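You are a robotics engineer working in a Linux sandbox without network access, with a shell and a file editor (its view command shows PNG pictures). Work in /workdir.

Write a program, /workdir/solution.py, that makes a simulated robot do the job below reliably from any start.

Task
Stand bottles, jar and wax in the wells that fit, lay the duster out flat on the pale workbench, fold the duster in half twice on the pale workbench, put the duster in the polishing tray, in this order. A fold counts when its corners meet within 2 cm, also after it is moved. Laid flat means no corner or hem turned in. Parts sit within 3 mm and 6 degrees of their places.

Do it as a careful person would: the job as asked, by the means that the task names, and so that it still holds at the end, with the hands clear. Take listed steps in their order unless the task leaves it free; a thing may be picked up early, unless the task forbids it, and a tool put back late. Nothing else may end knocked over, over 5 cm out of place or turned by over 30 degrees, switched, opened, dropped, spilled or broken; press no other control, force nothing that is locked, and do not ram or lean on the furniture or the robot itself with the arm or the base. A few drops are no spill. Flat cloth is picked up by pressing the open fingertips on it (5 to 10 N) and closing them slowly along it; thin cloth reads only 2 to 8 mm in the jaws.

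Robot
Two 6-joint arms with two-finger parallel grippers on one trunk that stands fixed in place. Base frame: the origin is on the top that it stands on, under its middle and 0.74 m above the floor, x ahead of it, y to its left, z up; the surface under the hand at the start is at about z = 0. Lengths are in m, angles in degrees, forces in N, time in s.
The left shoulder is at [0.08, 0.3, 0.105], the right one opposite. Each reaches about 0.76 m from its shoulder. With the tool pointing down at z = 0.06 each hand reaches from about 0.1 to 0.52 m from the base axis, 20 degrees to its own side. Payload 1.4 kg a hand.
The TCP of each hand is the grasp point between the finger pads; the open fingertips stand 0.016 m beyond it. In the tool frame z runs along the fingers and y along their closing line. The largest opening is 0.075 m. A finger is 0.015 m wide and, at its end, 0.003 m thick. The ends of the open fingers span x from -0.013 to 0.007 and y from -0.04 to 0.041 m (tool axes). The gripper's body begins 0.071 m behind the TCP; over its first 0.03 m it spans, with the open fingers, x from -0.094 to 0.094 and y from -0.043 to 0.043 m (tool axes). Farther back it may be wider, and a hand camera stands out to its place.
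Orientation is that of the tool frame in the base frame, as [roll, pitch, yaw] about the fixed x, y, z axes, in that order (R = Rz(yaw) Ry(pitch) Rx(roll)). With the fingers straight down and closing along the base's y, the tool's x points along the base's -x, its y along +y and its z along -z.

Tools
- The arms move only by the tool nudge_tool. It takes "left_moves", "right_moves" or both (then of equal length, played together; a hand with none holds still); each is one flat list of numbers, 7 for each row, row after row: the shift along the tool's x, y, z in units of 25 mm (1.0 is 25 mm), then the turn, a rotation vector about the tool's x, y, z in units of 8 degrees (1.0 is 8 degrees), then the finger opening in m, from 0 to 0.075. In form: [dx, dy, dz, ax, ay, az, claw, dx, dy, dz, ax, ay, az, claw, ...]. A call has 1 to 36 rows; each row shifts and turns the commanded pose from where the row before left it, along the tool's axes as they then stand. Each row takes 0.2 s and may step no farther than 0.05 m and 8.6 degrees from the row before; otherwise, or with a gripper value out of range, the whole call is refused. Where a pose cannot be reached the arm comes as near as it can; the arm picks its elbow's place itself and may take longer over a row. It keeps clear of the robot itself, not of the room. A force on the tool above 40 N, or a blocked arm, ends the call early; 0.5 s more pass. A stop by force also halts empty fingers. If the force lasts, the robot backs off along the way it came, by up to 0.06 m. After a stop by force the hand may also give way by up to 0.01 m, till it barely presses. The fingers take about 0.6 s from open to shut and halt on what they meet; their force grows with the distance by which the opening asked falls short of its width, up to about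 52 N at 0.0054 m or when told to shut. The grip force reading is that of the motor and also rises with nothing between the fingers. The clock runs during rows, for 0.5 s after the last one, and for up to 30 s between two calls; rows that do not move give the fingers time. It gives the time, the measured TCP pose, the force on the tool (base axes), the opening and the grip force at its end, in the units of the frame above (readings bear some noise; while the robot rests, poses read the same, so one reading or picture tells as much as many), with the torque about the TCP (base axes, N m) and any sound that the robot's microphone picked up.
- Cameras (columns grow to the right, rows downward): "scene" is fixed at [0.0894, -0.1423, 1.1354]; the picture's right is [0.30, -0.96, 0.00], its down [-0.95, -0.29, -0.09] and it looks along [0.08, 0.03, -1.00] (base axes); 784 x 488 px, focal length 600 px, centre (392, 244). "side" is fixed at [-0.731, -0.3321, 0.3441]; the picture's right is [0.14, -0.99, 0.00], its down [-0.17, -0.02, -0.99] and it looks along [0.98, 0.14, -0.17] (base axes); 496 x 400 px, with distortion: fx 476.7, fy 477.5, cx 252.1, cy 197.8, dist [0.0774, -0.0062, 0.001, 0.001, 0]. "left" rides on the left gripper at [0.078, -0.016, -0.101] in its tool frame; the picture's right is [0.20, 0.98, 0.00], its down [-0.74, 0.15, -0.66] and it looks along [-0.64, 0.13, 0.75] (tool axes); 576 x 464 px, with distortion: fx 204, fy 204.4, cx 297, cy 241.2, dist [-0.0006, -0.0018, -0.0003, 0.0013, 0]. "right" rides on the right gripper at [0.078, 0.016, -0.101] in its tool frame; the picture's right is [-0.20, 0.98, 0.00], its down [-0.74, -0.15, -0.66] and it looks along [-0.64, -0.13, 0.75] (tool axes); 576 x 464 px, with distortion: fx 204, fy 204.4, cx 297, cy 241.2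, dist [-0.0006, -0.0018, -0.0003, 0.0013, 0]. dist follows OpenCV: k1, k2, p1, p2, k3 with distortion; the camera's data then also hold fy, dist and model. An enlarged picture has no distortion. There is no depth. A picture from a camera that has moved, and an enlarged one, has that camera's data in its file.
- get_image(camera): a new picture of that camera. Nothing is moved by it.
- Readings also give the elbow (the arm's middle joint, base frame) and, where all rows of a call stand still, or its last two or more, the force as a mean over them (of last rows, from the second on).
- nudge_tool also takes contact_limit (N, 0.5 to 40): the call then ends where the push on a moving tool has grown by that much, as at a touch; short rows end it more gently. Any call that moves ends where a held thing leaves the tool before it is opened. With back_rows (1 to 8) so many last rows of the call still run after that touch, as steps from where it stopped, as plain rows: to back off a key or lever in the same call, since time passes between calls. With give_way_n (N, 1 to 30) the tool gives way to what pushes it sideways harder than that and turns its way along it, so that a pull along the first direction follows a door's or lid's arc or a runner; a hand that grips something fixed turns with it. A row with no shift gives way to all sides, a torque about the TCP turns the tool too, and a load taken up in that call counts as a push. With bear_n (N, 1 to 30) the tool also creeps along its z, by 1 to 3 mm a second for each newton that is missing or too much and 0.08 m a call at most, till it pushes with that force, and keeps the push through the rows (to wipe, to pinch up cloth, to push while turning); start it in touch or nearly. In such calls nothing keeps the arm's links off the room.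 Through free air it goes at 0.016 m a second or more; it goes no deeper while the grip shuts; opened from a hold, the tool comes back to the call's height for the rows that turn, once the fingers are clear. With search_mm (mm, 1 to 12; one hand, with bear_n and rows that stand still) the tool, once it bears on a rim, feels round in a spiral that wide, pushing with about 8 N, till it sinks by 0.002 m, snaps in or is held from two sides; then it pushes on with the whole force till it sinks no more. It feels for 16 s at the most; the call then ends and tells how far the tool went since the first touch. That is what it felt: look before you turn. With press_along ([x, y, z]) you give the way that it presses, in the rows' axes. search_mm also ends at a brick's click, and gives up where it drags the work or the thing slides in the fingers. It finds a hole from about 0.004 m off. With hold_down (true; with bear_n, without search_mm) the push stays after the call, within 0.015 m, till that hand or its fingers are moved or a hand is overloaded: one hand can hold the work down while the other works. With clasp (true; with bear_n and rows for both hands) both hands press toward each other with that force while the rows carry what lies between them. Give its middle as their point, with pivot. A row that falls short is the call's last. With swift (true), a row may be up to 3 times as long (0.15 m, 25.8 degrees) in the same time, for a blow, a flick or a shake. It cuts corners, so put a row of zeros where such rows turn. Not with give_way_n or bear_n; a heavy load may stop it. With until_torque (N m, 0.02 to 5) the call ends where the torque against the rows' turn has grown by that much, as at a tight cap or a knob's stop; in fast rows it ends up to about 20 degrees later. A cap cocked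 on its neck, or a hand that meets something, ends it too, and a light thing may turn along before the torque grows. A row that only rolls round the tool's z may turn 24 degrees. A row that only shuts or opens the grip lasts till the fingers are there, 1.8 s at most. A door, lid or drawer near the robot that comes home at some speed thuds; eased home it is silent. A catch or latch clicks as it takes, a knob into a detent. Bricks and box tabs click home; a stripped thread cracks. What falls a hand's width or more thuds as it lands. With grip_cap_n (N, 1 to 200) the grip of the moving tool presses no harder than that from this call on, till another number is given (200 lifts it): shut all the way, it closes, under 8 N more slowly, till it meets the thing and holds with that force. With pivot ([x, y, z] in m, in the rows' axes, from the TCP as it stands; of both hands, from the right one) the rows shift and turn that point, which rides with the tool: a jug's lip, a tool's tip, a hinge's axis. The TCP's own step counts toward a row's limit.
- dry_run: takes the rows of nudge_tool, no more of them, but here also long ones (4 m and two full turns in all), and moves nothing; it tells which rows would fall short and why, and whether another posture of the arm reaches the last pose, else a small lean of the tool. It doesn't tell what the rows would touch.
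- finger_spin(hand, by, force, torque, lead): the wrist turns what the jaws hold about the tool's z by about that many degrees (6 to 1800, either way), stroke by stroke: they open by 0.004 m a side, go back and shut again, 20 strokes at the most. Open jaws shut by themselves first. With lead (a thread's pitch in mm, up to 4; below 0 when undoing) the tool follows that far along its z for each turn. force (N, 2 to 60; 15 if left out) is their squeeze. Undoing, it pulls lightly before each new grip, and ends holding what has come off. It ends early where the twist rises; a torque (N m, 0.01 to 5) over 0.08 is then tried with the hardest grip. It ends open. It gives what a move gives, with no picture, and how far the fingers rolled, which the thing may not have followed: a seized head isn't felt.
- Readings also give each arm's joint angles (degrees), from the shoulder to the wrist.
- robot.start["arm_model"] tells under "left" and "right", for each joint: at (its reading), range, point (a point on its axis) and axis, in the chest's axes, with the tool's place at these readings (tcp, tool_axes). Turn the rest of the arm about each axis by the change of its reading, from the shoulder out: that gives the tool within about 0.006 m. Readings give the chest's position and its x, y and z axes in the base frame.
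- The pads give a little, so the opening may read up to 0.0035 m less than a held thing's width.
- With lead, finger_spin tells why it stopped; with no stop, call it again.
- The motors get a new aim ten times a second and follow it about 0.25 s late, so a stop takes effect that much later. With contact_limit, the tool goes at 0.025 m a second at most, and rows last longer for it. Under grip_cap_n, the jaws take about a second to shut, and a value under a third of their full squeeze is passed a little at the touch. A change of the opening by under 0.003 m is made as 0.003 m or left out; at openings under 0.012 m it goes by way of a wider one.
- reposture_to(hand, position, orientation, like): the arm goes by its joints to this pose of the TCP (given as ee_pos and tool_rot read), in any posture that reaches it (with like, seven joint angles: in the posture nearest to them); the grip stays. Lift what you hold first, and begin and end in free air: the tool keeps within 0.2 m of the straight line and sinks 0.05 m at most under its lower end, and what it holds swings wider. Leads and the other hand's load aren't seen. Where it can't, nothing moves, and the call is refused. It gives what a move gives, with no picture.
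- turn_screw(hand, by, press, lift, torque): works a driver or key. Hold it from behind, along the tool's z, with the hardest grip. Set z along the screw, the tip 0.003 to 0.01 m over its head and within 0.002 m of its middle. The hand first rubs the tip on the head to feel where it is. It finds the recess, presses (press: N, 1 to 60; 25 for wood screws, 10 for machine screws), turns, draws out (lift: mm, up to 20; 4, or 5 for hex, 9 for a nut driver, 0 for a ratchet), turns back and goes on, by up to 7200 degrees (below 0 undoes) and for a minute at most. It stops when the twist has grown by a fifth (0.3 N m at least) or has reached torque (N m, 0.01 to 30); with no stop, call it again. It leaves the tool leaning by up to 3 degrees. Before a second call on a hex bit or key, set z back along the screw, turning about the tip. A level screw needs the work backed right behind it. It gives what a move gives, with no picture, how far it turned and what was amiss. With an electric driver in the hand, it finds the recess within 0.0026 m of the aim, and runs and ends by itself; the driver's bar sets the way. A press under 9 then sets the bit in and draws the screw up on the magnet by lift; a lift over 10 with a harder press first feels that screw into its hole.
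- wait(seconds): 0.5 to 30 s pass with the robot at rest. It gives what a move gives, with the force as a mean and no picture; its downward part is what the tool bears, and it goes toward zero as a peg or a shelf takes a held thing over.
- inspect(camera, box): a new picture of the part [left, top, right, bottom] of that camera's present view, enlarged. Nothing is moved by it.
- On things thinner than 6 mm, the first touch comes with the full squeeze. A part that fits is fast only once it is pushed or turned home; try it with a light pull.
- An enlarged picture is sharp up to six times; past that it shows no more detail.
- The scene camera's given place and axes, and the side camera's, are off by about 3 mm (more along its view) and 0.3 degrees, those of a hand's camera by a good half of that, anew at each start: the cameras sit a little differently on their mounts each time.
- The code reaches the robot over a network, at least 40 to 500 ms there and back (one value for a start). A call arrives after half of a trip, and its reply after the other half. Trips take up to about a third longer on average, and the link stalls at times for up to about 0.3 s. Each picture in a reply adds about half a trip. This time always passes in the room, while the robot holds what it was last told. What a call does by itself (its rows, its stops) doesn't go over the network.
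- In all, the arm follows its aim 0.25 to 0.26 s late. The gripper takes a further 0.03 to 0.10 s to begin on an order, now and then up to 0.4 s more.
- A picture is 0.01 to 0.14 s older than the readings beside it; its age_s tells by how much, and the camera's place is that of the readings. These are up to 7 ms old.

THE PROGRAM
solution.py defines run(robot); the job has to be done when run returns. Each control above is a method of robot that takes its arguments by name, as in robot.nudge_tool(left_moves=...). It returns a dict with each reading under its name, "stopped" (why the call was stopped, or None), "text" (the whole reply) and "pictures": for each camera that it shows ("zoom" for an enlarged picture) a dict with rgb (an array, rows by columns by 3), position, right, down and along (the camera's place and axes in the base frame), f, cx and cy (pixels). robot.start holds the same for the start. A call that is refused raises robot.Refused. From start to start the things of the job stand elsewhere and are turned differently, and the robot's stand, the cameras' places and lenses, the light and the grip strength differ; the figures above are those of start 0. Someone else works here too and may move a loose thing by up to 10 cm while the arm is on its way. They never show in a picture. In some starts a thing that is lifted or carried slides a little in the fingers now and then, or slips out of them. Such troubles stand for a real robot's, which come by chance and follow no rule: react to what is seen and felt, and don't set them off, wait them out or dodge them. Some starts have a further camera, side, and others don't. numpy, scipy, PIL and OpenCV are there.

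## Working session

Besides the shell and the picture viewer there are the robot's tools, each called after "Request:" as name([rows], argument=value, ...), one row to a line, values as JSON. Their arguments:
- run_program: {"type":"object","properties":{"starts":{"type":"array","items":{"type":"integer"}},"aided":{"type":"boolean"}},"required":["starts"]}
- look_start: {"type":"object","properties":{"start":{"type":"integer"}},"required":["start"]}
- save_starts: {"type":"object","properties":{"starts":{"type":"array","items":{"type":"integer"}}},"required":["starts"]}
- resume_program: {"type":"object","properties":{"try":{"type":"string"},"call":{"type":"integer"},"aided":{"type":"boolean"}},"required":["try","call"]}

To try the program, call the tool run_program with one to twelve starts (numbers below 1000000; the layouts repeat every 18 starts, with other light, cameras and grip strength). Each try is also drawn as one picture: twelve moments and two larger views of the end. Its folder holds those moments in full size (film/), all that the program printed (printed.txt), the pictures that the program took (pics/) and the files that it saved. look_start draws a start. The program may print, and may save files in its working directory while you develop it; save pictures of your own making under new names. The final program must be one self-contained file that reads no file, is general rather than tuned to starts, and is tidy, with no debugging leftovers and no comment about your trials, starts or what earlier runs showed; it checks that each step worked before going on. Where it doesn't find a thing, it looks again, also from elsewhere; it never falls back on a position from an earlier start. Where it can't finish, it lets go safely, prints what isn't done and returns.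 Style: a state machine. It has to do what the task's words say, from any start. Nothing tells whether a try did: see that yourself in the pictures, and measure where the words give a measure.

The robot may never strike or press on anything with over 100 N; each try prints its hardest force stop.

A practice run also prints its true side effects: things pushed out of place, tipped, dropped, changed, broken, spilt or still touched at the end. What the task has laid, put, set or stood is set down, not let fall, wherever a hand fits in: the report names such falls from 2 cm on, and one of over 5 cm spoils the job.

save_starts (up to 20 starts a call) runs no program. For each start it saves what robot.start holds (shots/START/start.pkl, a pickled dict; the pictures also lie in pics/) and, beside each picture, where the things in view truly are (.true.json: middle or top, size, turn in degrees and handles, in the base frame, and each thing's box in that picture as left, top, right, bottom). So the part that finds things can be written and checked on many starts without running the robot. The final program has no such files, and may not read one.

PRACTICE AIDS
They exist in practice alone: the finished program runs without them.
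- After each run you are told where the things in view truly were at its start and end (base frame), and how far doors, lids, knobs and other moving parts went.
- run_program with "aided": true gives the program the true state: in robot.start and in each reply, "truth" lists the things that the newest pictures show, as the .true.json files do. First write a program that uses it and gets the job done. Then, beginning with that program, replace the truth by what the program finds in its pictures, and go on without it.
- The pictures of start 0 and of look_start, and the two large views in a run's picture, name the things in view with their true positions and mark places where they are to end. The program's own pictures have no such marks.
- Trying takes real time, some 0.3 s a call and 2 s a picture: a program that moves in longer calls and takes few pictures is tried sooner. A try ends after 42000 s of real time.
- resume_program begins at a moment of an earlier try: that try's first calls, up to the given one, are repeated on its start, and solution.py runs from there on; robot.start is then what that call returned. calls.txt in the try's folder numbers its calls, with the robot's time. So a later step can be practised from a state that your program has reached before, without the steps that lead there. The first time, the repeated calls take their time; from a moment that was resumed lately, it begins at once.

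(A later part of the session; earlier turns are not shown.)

View /workdir/view/scenes0.png

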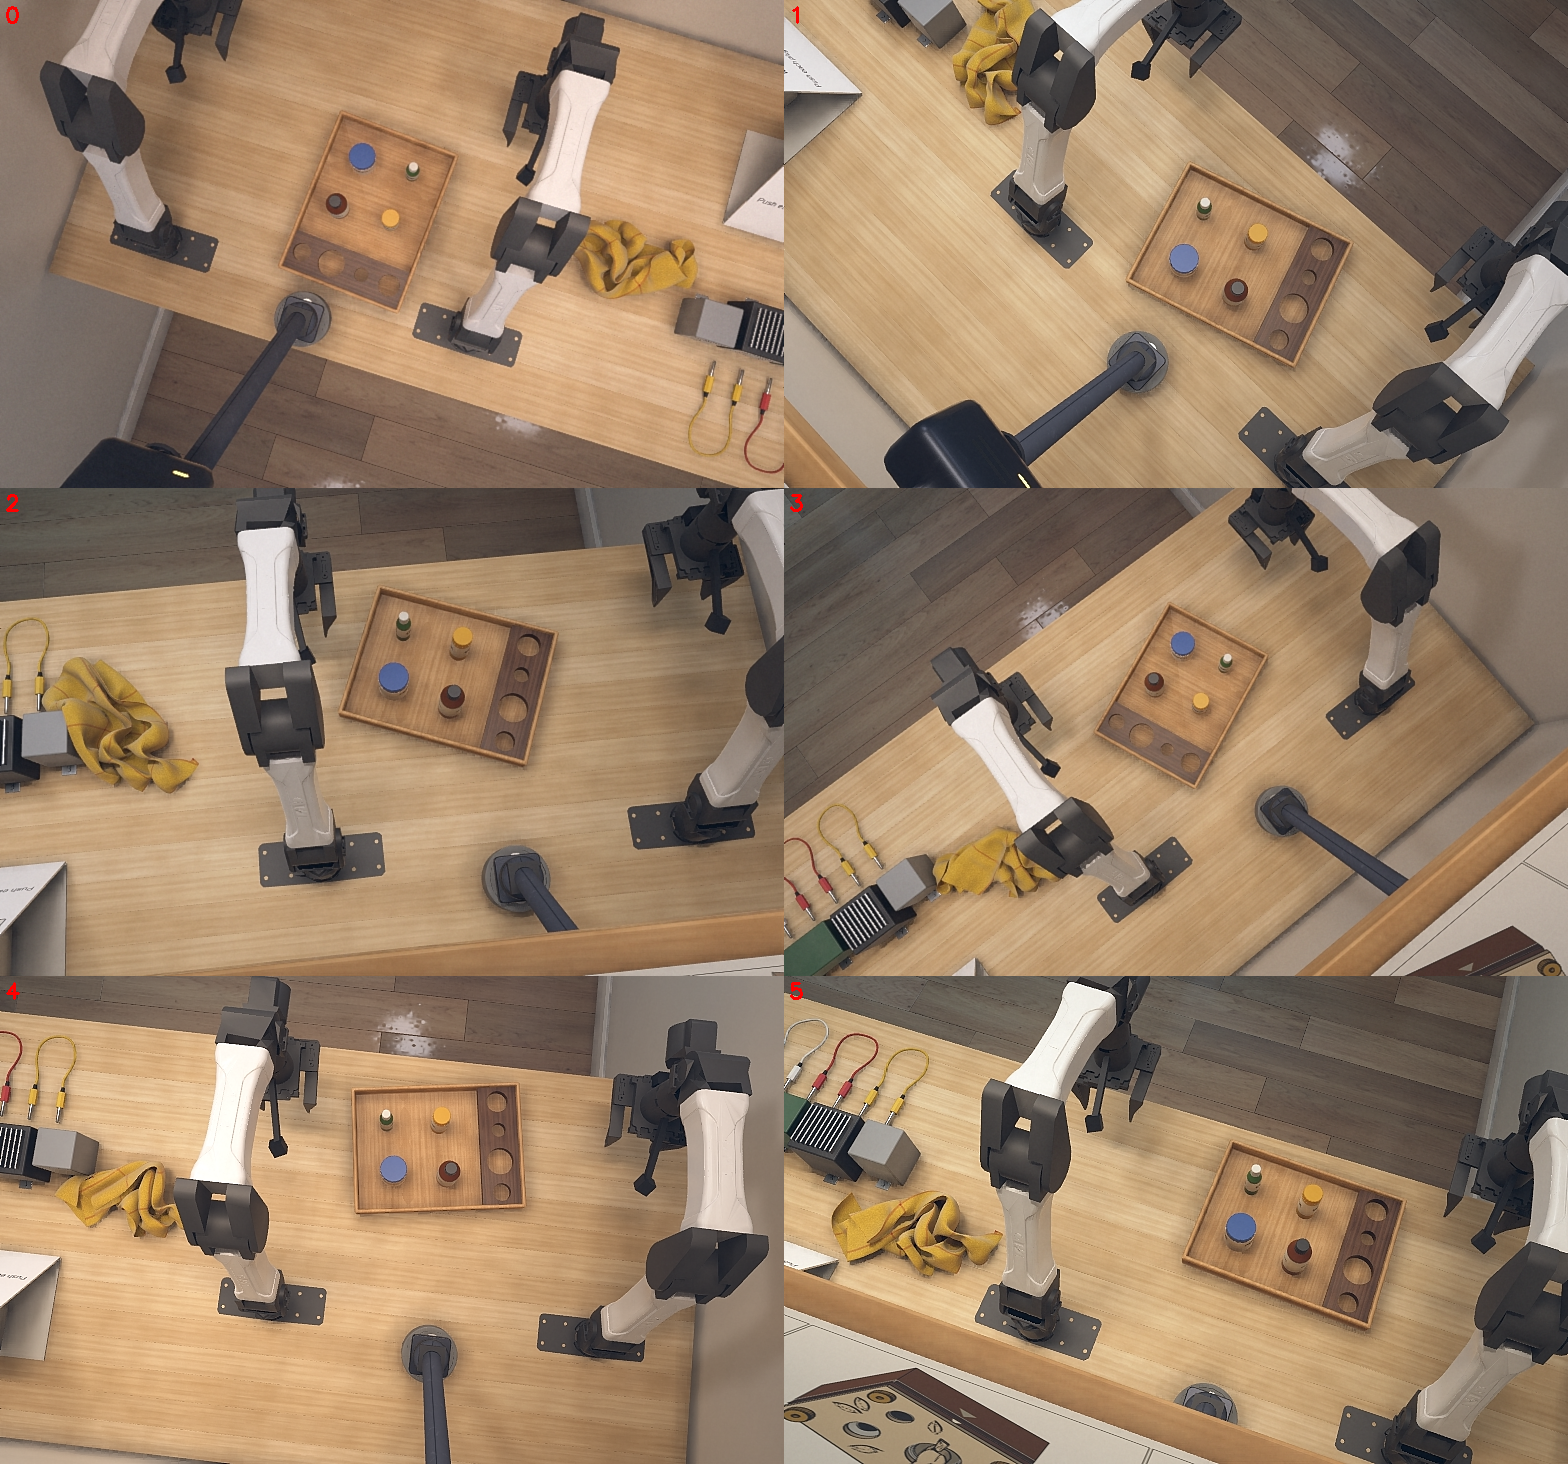

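View /workdir/view/scenes1.png

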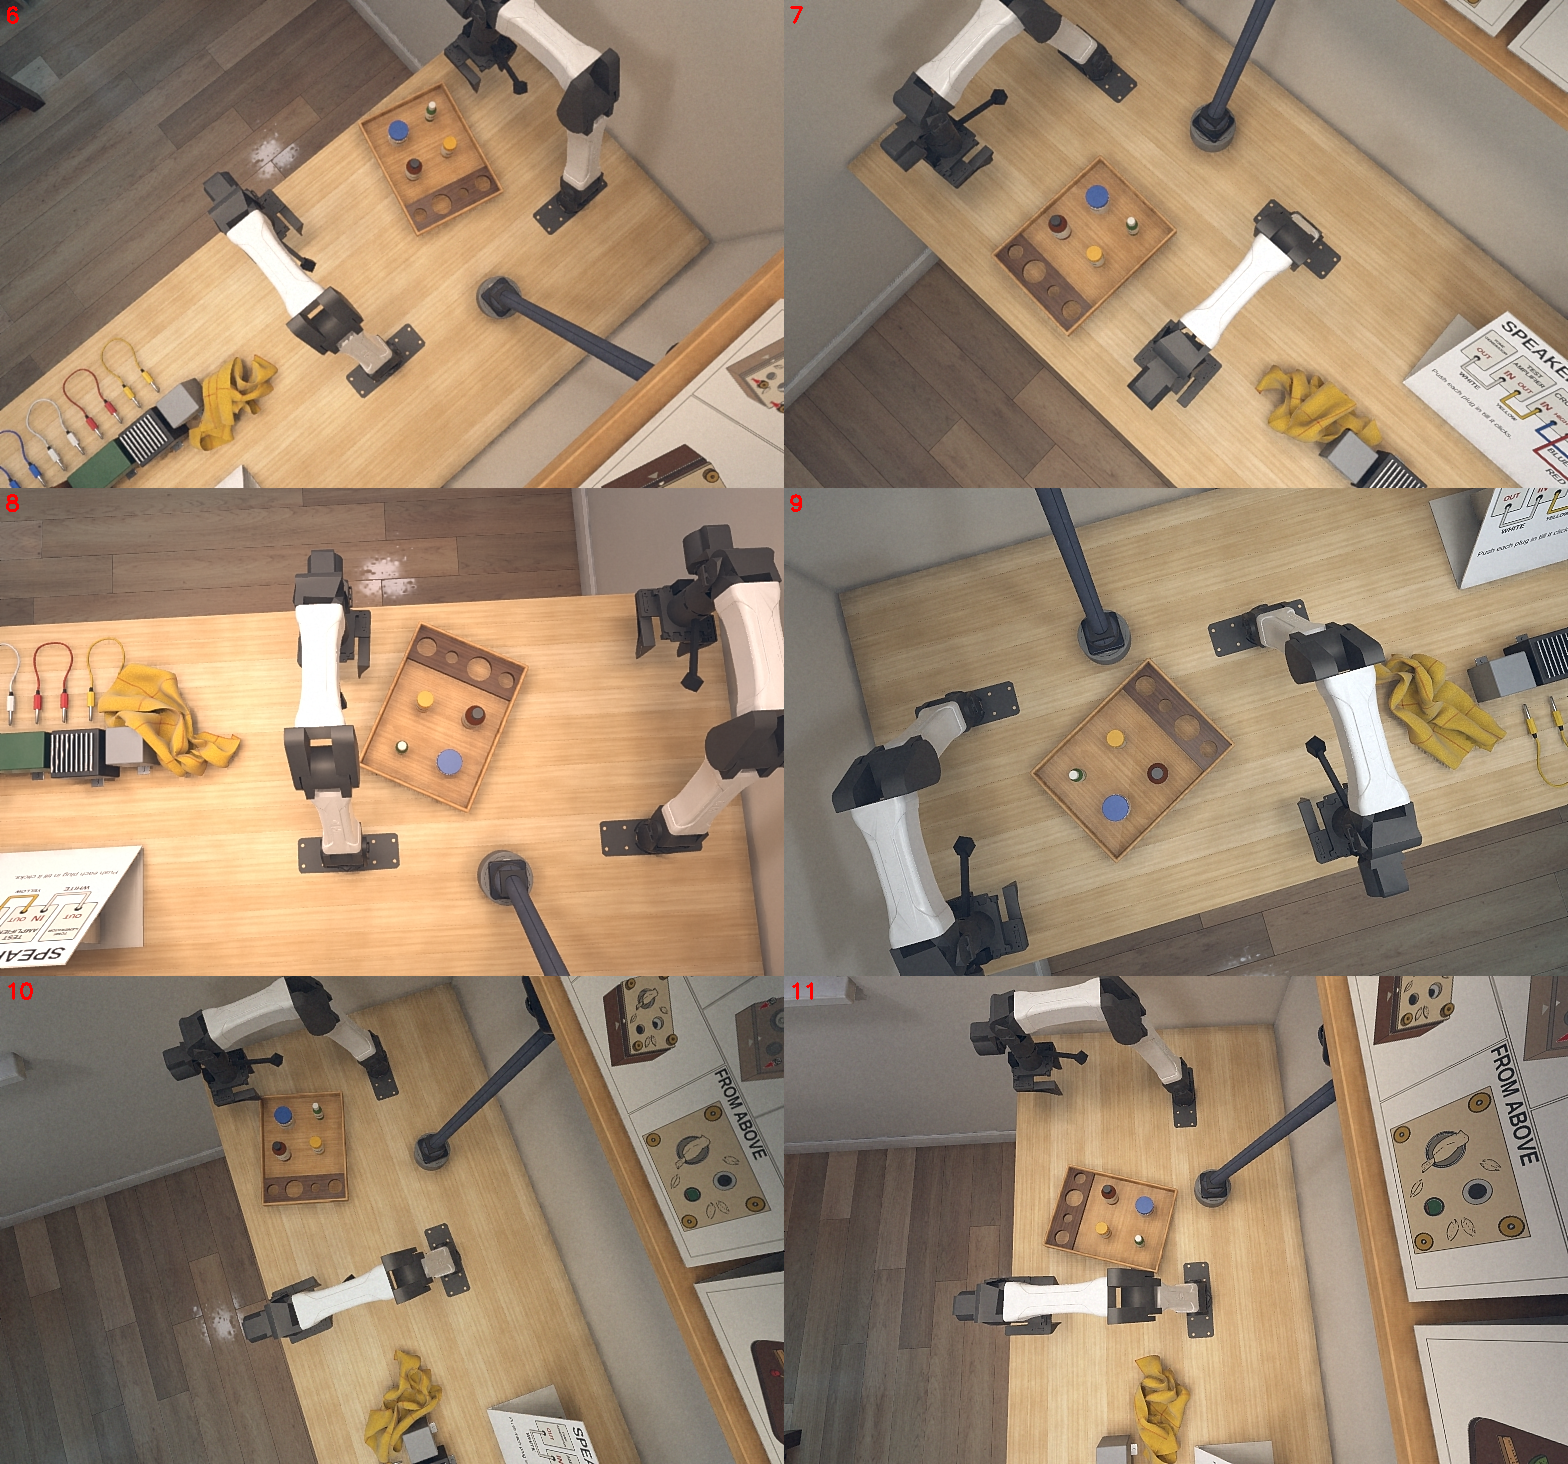

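View /workdir/view/scenes2.png

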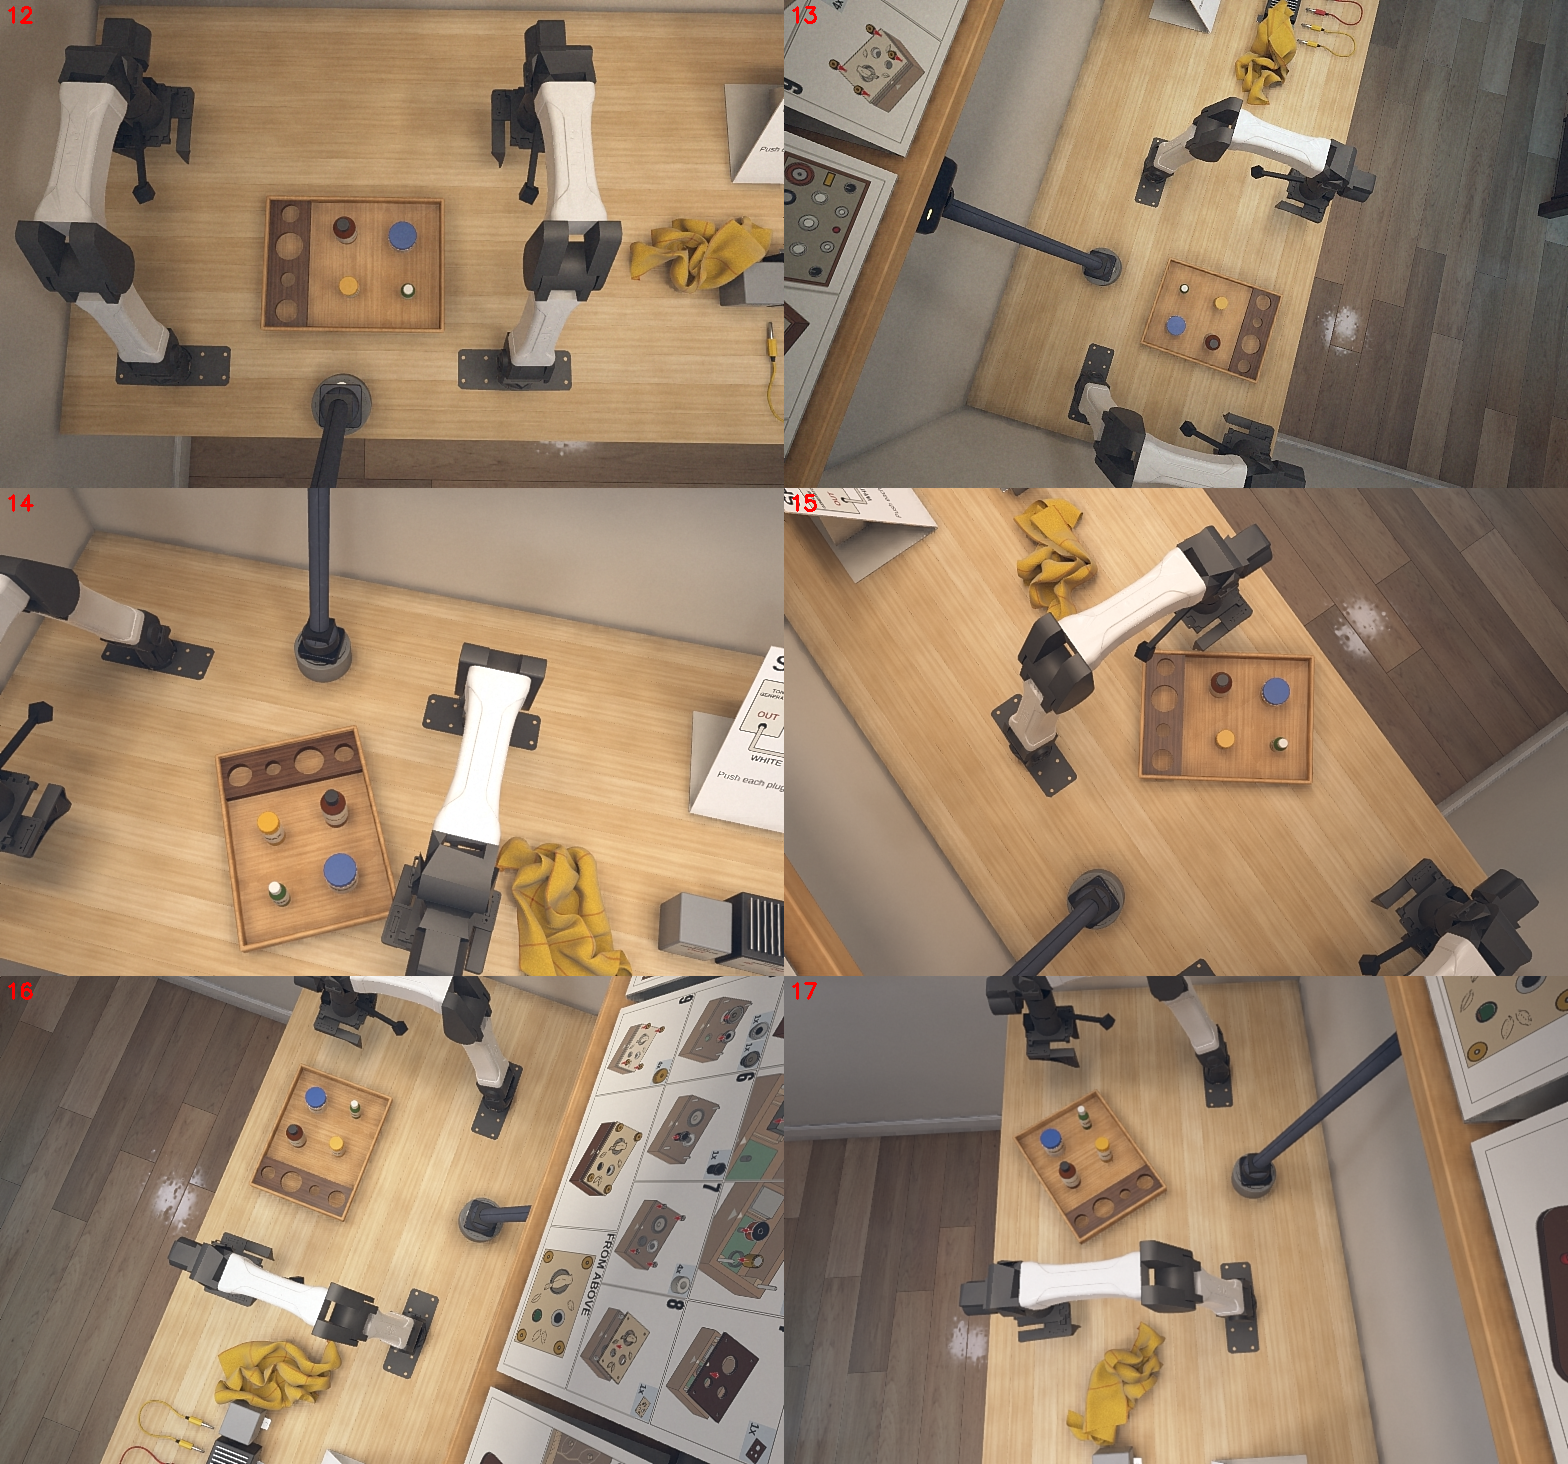

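```bash
cd /workdir; python3 -c "
import json
print(json.load(open('shots/16/pics/000_scene.true.json'))['things'][-3:])
print(json.load(open('shots/17/pics/000_scene.true.json'))['things'])
"
cat > solution.py <<'E'
import time, os, sys, pickle
import numpy as np
def show(tag, r, t0):
    print(tag, 'real %.1f' % (time.time()-t0), 'clock', r.get('clock'), r.get('right_ee_pos'), r.get('right_tool_rot'), r.get('right_contact_force'), r.get('stopped'), list(r.get('pictures', {})))
def run(robot):
    print(os.getcwd(), os.listdir('.'), sys.version, os.cpu_count(), os.path.exists('/workdir/dev'))
    print([m for m in dir(robot) if not m.startswith('_')])
    t0=time.time()
    r=robot.inspect(camera='scene', box=[560,190,720,320]); show('inspect', r, t0); print(r['text']); print({k:v for k,v in r['pictures']['zoom'].items() if k!='rgb'}, r['pictures']['zoom']['rgb'].shape)
    t0=time.time()
    r=robot.inspect(camera='scene', box=[260,100,480,320]); show('inspect', r, t0)
    t0=time.time()
    r=robot.nudge_tool(right_moves=[0,0,-1,0,0,0,0.075]*4); show('up', r, t0); print(r['text']); print(r.keys())
    for k in range(3):
        t0=time.time()
        r=robot.nudge_tool(right_moves=[0,0,0,0,0,0,0.075]*2); show('still', r, t0)
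    t0=time.time()
    r=robot.nudge_tool(right_moves=[0,0,1,0,0,0,0.075]*4); show('down', r, t0)
    for k in range(2):
        t0=time.time()
        r=robot.nudge_tool(right_moves=[0,0,0,0,0,0,0.075]*2); show('still', r, t0)
    t0=time.time()
    r=robot.wait(seconds=5); show('wait', r, t0); print(r['text'])
    t0=time.time()
    r=robot.dry_run(right_moves=[-10,0,0,0,0,0,0.075]); print(r)
    t0=time.time()
    r=robot.nudge_tool(right_moves=[0,0,0.25,0,0,0,0.075]*24, contact_limit=6); show('touch', r, t0); print(r['text'])
    for k in range(2):
        t0=time.time()
        r=robot.nudge_tool(right_moves=[0,0,0,0,0,0,0.075]*2); show('still', r, t0)
    t0=time.time()
    r=robot.nudge_tool(right_moves=[0,0,-1,0,0,0,0.075]*4); show('up', r, t0)
    t0=time.time()
    r=robot.get_image(camera='right'); show('img', r, t0); print(r['text']); print(r.get('truth'))
E
```

```text
[{'name': 'yellow plug', 'centre': [0.435, 0.653, 0.007], 'size': [0.014, 0.014, 0.07], 'yaw': 90.0, 'tilt': 90, 'foot_top_z': [0.0, 0.014], 'box': [185, 440, 214, 453]}, {'name': 'yellow lead', 'centre': [0.526, 0.68, 0.003], 'corners': [[0.564, 0.654, 0.002], [0.559, 0.708, 0.002], [0.468, 0.707, 0.007], [0.468, 0.653, 0.007]], 'top_z': 0.007, 'box': [138, 424, 186, 465]}, {'name': 'yellow plug', 'centre': [0.435, 0.707, 0.007], 'size': [0.014, 0.014, 0.07], 'yaw': 90.0, 'tilt': 90, 'foot_top_z': [0.0, 0.014], 'box': [175, 463, 205, 477]}]
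[{'name': 'polishing tray', 'centre': [0.389, -0.059, 0.014], 'size': [0.24, 0.32, 0.028], 'yaw': 31.0, 'tilt': 0, 'foot_top_z': [0.0, 0.028], 'box': [228, 113, 383, 269]}, {'name': 'shellac bottle', 'centre': [0.429, -0.018, 0.054], 'size': [0.039, 0.039, 0.095], 'yaw': 31.0, 'tilt': 0, 'foot_top_z': [0.006, 0.101], 'box': [274, 185, 297, 213]}, {'name': 'oil bottle', 'centre': [0.395, -0.166, 0.046], 'size': [0.025, 0.025, 0.08], 'yaw': 31.0, 'tilt': 0, 'foot_top_z': [0.006, 0.086], 'box': [294, 130, 308, 154]}, {'name': 'pumice jar', 'centre': [0.471, -0.109, 0.034], 'size': [0.049, 0.049, 0.055], 'yaw': 31.0, 'tilt': 0, 'foot_top_z': [0.006, 0.061], 'box': [256, 153, 282, 181]}, {'name': 'wax stick', 'centre': [0.348, -0.078, 0.044], 'size': [0.032, 0.032, 0.075], 'yaw': 31.0, 'tilt': 0, 'foot_top_z': [0.006, 0.081], 'box': [311, 161, 329, 187]}, {'name': 'duster', 'centre': [0.325, 0.448, 0.021], 'corners': [[0.438, 0.507, 0.006], [0.342, 0.562, 0.014], [0.227, 0.359, 0.005], [0.279, 0.323, 0.016]], 'top_z': 0.069, 'own_corners': [[0.29, 0.336, 0.001], [0.265, 0.458, 0.001], [0.436, 0.491, 0.001], [0.313, 0.522, 0.028]], 'lies_open': 0.21, 'box': [282, 345, 382, 470]}, {'name': 'pale workbench', 'top': [0.21, 0.245, 0.0], 'size': [1.65, 0.78], 'yaw': -90.0}, {'name': 'polishing tray', 'top': [0.408, -0.09, 0.006], 'size': [0.224, 0.232], 'yaw': 31.0}, {'name': 'yellow plug', 'centre': [0.435, 0.653, 0.007], 'size': [0.014, 0.014, 0.07], 'yaw': 90.0, 'tilt': 90, 'foot_top_z': [0.0, 0.014]}, {'name': 'yellow lead', 'centre': [0.526, 0.68, 0.003], 'corners': [[0.564, 0.654, 0.002], [0.559, 0.708, 0.002], [0.468, 0.707, 0.007], [0.468, 0.653, 0.007]], 'top_z': 0.007}, {'name': 'yellow plug', 'centre': [0.435, 0.707, 0.007], 'size': [0.014, 0.014, 0.07], 'yaw': 90.0, 'tilt':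 90, 'foot_top_z': [0.0, 0.014]}]
```

Request:
run_program(starts=[0], aided=true)

```text
start 0: the program ran to its end; ended at 23 s after 16 calls; force stops 0; side effects: none; picture: runs/002_start0/film.png
truly, at the start (base frame, m): polishing tray middle [0.227, -0.056, 0.014], turned 86.0 degrees; shellac bottle middle [0.216, 0.0, 0.054], turned 86.0 degrees; oil bottle middle [0.318, -0.113, 0.046], turned 86.0 degrees; pumice jar middle [0.315, -0.017, 0.034], turned 86.0 degrees; wax stick middle [0.219, -0.101, 0.044], turned 86.0 degrees; duster middle [0.281, -0.543, 0.02], its own corners [[0.243, -0.427, 0.001], [0.34, -0.489, 0.001], [0.264, -0.643, 0.001], [0.31, -0.592, 0.065]], 23% lying open; pale workbench top [0.34, -0.345, 0.0], turned 90.0 degrees; polishing tray top [0.263, -0.059, 0.006], turned 86.0 degrees; bass port middle [0.415, -0.25, -0.301], turned -90.0 degrees; tweeter middle [0.415, -0.325, -0.311], turned -90.0 degrees; woofer middle [0.415, -0.41, -0.303], turned -90.0 degrees
truly, at the end (base frame, m): polishing tray middle [0.227, -0.056, 0.014], turned 86.0 degrees; shellac bottle middle [0.216, 0.0, 0.054], turned 86.0 degrees; oil bottle middle [0.318, -0.113, 0.046], turned 86.0 degrees; pumice jar middle [0.315, -0.017, 0.034], turned 86.0 degrees; wax stick middle [0.219, -0.101, 0.044], turned 86.0 degrees; duster middle [0.281, -0.543, 0.02], its own corners [[0.243, -0.427, 0.001], [0.34, -0.489, 0.001], [0.264, -0.643, 0.001], [0.31, -0.592, 0.065]], 23% lying open; pale workbench top [0.34, -0.345, 0.0], turned 90.0 degrees; polishing tray top [0.263, -0.059, 0.006], turned 86.0 degrees; bass port middle [0.415, -0.25, -0.301], turned -90.0 degrees; tweeter middle [0.415, -0.325, -0.311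], turned -90.0 degrees; woofer middle [0.415, -0.41, -0.303], turned -90.0 degrees; thumb nut middle [0.385, -0.175, -0.315], turned -90.0 degrees
bow: [0.2031, -0.2991, 0.3379]
right joints allow a turn about the tool's z of: [120.0, -120.0]
chest position: [0.0001, -0.0001, 0.1049]
chest axes: [[1.0, 0.0, 0.0], [0.0, 1.0, 0.0], [0.0, 0.0, 1.0]]
stopped in row 9 (right hand): the force on the tool changed by as much as was asked; the commanded pose now lies on the row's line, as far along as the tool got
still real 0.7 clock 20.0 [0.4007, -0.2971, 0.0159] [179.8, 0.7, 179.9] [-0.8, 0.4, 0.6] None []
still real 0.7 clock 21.2 [0.4007, -0.2971, 0.0159] [179.8, 0.7, 179.9] [-0.5, -0.2, 0.4] None []
up real 1.0 clock 22.9 [0.3995, -0.2976, 0.1139] [179.8, 0.7, 179.8] [-3.2, -0.5, -2.5] None []
img real 0.5 clock None None None None None ['right']
taken
[{'name': 'polishing tray', 'centre': [0.227, -0.056, 0.014], 'size': [0.24, 0.32, 0.028], 'yaw': 86.0, 'tilt': 0, 'foot_top_z': [0.0, 0.028]}, {'name': 'shellac bottle', 'centre': [0.216, 0.0, 0.054], 'size': [0.039, 0.039, 0.095], 'yaw': 86.0, 'tilt': 0, 'foot_top_z': [0.006, 0.101]}, {'name': 'oil bottle', 'centre': [0.318, -0.113, 0.046], 'size': [0.025, 0.025, 0.08], 'yaw': 86.0, 'tilt': 0, 'foot_top_z': [0.006, 0.086]}, {'name': 'pumice jar', 'centre': [0.315, -0.017, 0.034], 'size': [0.049, 0.049, 0.055], 'yaw': 86.0, 'tilt': 0, 'foot_top_z': [0.006, 0.061]}, {'name': 'wax stick', 'centre': [0.219, -0.101, 0.044], 'size': [0.032, 0.032, 0.075], 'yaw': 86.0, 'tilt': 0, 'foot_top_z': [0.006, 0.081]}, {'name': 'duster', 'centre': [0.281, -0.543, 0.02], 'corners': [[0.247, -0.397, 0.007], [0.266, -0.675, 0.006], [0.352, -0.65, 0.012], [0.306, -0.407, 0.004]], 'top_z': 0.065, 'own_corners': [[0.243, -0.427, 0.001], [0.34,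 -0.489, 0.001], [0.264, -0.643, 0.001], [0.31, -0.592, 0.065]], 'lies_open': 0.23}, {'name': 'pale workbench', 'top': [0.34, -0.345, 0.0], 'size': [1.65, 0.78], 'yaw': 90.0}, {'name': 'polishing tray', 'top': [0.263, -0.059, 0.006], 'size': [0.224, 0.232], 'yaw': 86.0}, {'name': 'bass port', 'centre': [0.415, -0.25, -0.301], 'size': [0.034, 0.034, 0.043], 'yaw': -90.0, 'tilt': 0, 'foot_top_z': [-0.323, -0.28]}, {'name': 'tweeter', 'centre': [0.415, -0.325, -0.311], 'size': [0.042, 0.042, 0.024], 'yaw': -90.0, 'tilt': 0, 'foot_top_z': [-0.323, -0.299]}, {'name': 'woofer', 'centre': [0.415, -0.41, -0.303], 'size': [0.058, 0.058, 0.039], 'yaw': -90.0, 'tilt': 0, 'foot_top_z': [-0.323, -0.284]}, {'name': 'thumb nut', 'centre': [0.385, -0.175, -0.315], 'size': [0.025, 0.025, 0.016], 'yaw': -90.0, 'tilt': 0, 'foot_top_z': [-0.323, -0.307]}]
```

```bash
cd /workdir; ls -R runs/002_start0 | head -60; cut -c1-400 runs/002_start0/printed.txt | head -120; cat runs/002_start0/calls.txt | cut -c1-200
```

```text
runs/002_start0:
calls.txt
film
film.png
pics
printed.txt
solution.py

runs/002_start0/film:
00_0s.png
01_0s.png
02_6s.png
03_6s.png
04_6s.png
05_16s.png
06_16s.png
07_21s.png
08_21s.png
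09_21s.png
10_23s.png
11_23s.png

runs/002_start0/pics:
000_left.json
000_left.png
000_right.json
000_right.png
000_scene.json
000_scene.png
000_side.json
000_side.png
001_zoom.json
001_zoom.png
002_zoom.json
002_zoom.png
019_right.json
019_right.png
/workdir/runs/002_start0 ['.link', 'solution.py', 'printed.txt', 'pics'] 3.13.15 (main, Aug  5 2026, 12:25:43) [GCC 15.3.0] 2 True
['Refused', 'start']
inspect real 0.5 clock None None None None None ['zoom']
3.75 times; it has an f, cx and cy of its own
{'position': array([ 0.0894, -0.1423,  1.1354]), 'right': array([ 0.2961, -0.9552,  0.    ]), 'down': array([-0.9517, -0.295 , -0.0854]), 'along': array([ 0.0816,  0.0253, -0.9963]), 'f': 2253.7, 'cx': -539.0, 'cy': 202.7, 'age_s': 0.037} (488, 784, 3)
inspect real 0.6 clock None None None None None ['zoom']
up real 0.8 clock 2.1 [0.4084, -0.2975, 0.1541] [179.6, 3.1, 179.8] [-0.6, 0.9, -0.7] None []
clock: 2.1
left_ee_pos: [0.3987, 0.2974, 0.1278]
left_tool_rot: [-179.7, 0.3, -179.7]
left_contact_force: [0.3, -0.2, 0.1]
left_wrist_torque: [0.0, -0.02, -0.03]
left_width: 0.075
left_grasp_force: 0.0
left_joint angles: [0.3, 24.7, 0.0, 73.7, 81.3, 89.7, 0.5]
left_elbow: [0.1901, 0.2991, 0.3449]
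right_ee_pos: [0.4084, -0.2975, 0.1541]
right_tool_rot: [179.6, 3.1, 179.8]
right_contact_force: [-0.6, 0.9, -0.7]
right_wrist_torque: [0.05, -0.28, -0.06]
right_width: 0.075
right_grasp_force: 0.0
right_joint angles: [0.2, 25.3, 0.0, 66.4, 85.2, 89.6, 0.4]
right_elbow: [0.1931, -0.3, 0.3439]
right hand out of reach, approached as far as the arm can: row 2 (row 2: joint 4 at its end (1 is at the shoulder); short by 0.022 m and 0.0 degrees)
right joints allow a turn about the tool's z of: [120.0, -120.0]
chest position: [0.0001, -0.0001, 0.1049]
chest axes: [[1.0, 0.0, 0.0], [0.0, 1.0, 0.0], [0.0, 0.0, 1.0]]
dict_keys(['stopped', 'text', 'clock', 'left_ee_pos', 'left_tool_rot', 'left_contact_force', 'left_wrist_torque', 'left_width', 'left_grasp_force', 'left_joint angles', 'left_elbow', 'right_ee_pos', 'right_tool_rot', 'right_contact_force', 'right_wrist_torque', 'right_width', 'right_grasp_force', 'right_joint angles', 'right_elbow', 'right hand out of reach, approached as far as the arm can', "rig
still real 0.7 clock 3.3 [0.4084, -0.2975, 0.1542] [179.6, 3.1, 179.8] [-0.1, 0.3, -2.0] None []
still real 0.7 clock 4.5 [0.4084, -0.2975, 0.1542] [179.6, 3.1, 179.8] [-0.2, 0.3, -1.0] None []
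still real 0.6 clock 5.8 [0.4084, -0.2975, 0.1542] [179.6, 3.1, 179.8] [0.0, 0.5, -1.5] None []
down real 1.0 clock 7.3 [0.3983, -0.2973, 0.0604] [179.6, 0.7, 179.8] [1.0, 0.4, 0.9] None []
still real 0.6 clock 8.6 [0.398, -0.2972, 0.0602] [179.6, 0.6, 179.8] [1.0, 0.3, 0.6] None []
still real 0.6 clock 9.7 [0.3979, -0.2972, 0.0601] [179.6, 0.6, 179.8] [0.9, 0.3, 1.7] None []
wait real 2.9 clock 15.5 [0.3978, -0.2972, 0.0599] [179.6, 0.6, 179.8] [0.8, 0.3, 0.5] None []
clock: 15.5
left_ee_pos: [0.3987, 0.2974, 0.1278]
left_tool_rot: [-179.7, 0.3, -179.7]
left_contact_force: [-1.1, 0.1, -0.2]
left_mean force: [-0.14, 0.03, -0.06]
left_wrist_torque: [0.02, 0.0, 0.01]
left_width: 0.075
left_grasp_force: 0.0
left_joint angles: [0.3, 24.7, 0.0, 73.7, 81.3, 89.7, 0.5]
left_elbow: [0.1901, 0.2991, 0.3449]
right_ee_pos: [0.3978, -0.2972, 0.0599]
right_tool_rot: [179.6, 0.6, 179.8]
right_contact_force: [0.8, 0.3, 0.5]
right_mean force: [0.16, 0.04, 0.59]
right_wrist_torque: [-0.05, -0.01, -0.02]
right_width: 0.075
right_grasp_force: 0.2
right_joint angles: [0.2, 24.9, 0.0, 88.9, 65.6, 89.6, 0.4]
right_elbow: [0.191, -0.2991, 0.3451]
chest position: [0.0001, -0.0001, 0.1049]
chest axes: [[1.0, 0.0, 0.0], [0.0, 1.0, 0.0], [0.0, 0.0, 1.0]]
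{'stopped': None, 'text': 'right hand would fall short: row 1 (row 1: joint 4 at its end (1 is at the shoulder); short by 0.14 m and 0.0 degrees; no clear posture reaches the last pose from here)', 'right hand would fall short': 'row 1 (row 1: joint 4 at its end (1 is at the shoulder); short by 0.14 m and 0.0 degrees; no clear posture reaches the last pose from here)', 'truth': [{'name': 'polishin
touch real 1.6 clock 18.8 [0.4007, -0.2971, 0.0159] [179.8, 0.7, 179.9] [-0.4, 0.6, 0.2] stopped in row 9 (right hand): the force on the tool changed by as much as was asked; the commanded pose now lies on the row's line, as far along as the tool got []
clock: 18.8
left_ee_pos: [0.3987, 0.2974, 0.1278]
left_tool_rot: [-179.7, 0.3, -179.7]
left_contact_force: [-0.1, 0.2, -0.5]
left_wrist_torque: [-0.01, 0.0, 0.01]
left_width: 0.075
left_grasp_force: 0.0
left_joint angles: [0.3, 24.7, 0.0, 73.7, 81.3, 89.7, 0.5]
left_elbow: [0.1901, 0.2991, 0.3449]
right_ee_pos: [0.4007, -0.2971, 0.0159]
right_tool_rot: [179.8, 0.7, 179.9]
right_contact_force: [-0.4, 0.6, 0.2]
right_wrist_torque: [-0.02, 0.0, -0.01]
right_width: 0.075
right_grasp_force: 0.0
right_joint angles: [0.3, 27.8, 0.0, 94.8, 56.7, 89.8, 0.5]
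right_elbow: [0.2031, -0.2991, 0.3379]
right joints allow a turn about the tool's z of: [120.0, -120.0]
chest position: [0.0001, -0.0001, 0.1049]
chest axes: [[1.0, 0.0, 0.0], [0.0, 1.0, 0.0], [0.0, 0.0, 1.0]]
stopped in row 9 (right hand): the force on the tool changed by as much as was asked; the commanded pose now lies on the row's line, as far along as the tool got
still real 0.7 clock 20.0 [0.4007, -0.2971, 0.0159] [179.8, 0.7, 179.9] [-0.8, 0.4, 0.6] None []
still real 0.7 clock 21.2 [0.4007, -0.2971, 0.0159] [179.8, 0.7, 179.9] [-0.5, -0.2, 0.4] None []
up real 1.0 clock 22.9 [0.3995, -0.2976, 0.1139] [179.8, 0.7, 179.8] [-3.2, -0.5, -2.5] None []
img real 0.5 clock None None None None None ['right']
taken
[{'name': 'polishing tray', 'centre': [0.227, -0.056, 0.014], 'size': [0.24, 0.32, 0.028], 'yaw': 86.0, 'tilt': 0, 'foot_top_z': [0.0, 0.028]}, {'name': 'shellac bottle', 'centre': [0.216, 0.0, 0.054], 'size': [0.039, 0.039, 0.095], 'yaw': 86.0, 'tilt': 0, 'foot_top_z': [0.006, 0.101]}, {'name': 'oil bottle', 'centre': [0.318, -0.113, 0.046], 'size': [0.025, 0.025, 0.08], 'yaw': 86.0, 'tilt': 0, '
1 0.2 s inspect
2 0.6 s inspect
3 2.1 s nudge_tool
4 3.3 s nudge_tool
5 4.5 s nudge_tool
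6 5.8 s nudge_tool
7 7.3 s nudge_tool
8 8.6 s nudge_tool
9 9.7 s nudge_tool
10 15.5 s wait
11 15.8 s dry_run
12 18.8 s nudge_tool
13 20.0 s nudge_tool
14 21.2 s nudge_tool
15 22.9 s nudge_tool
16 23.2 s get_image
```

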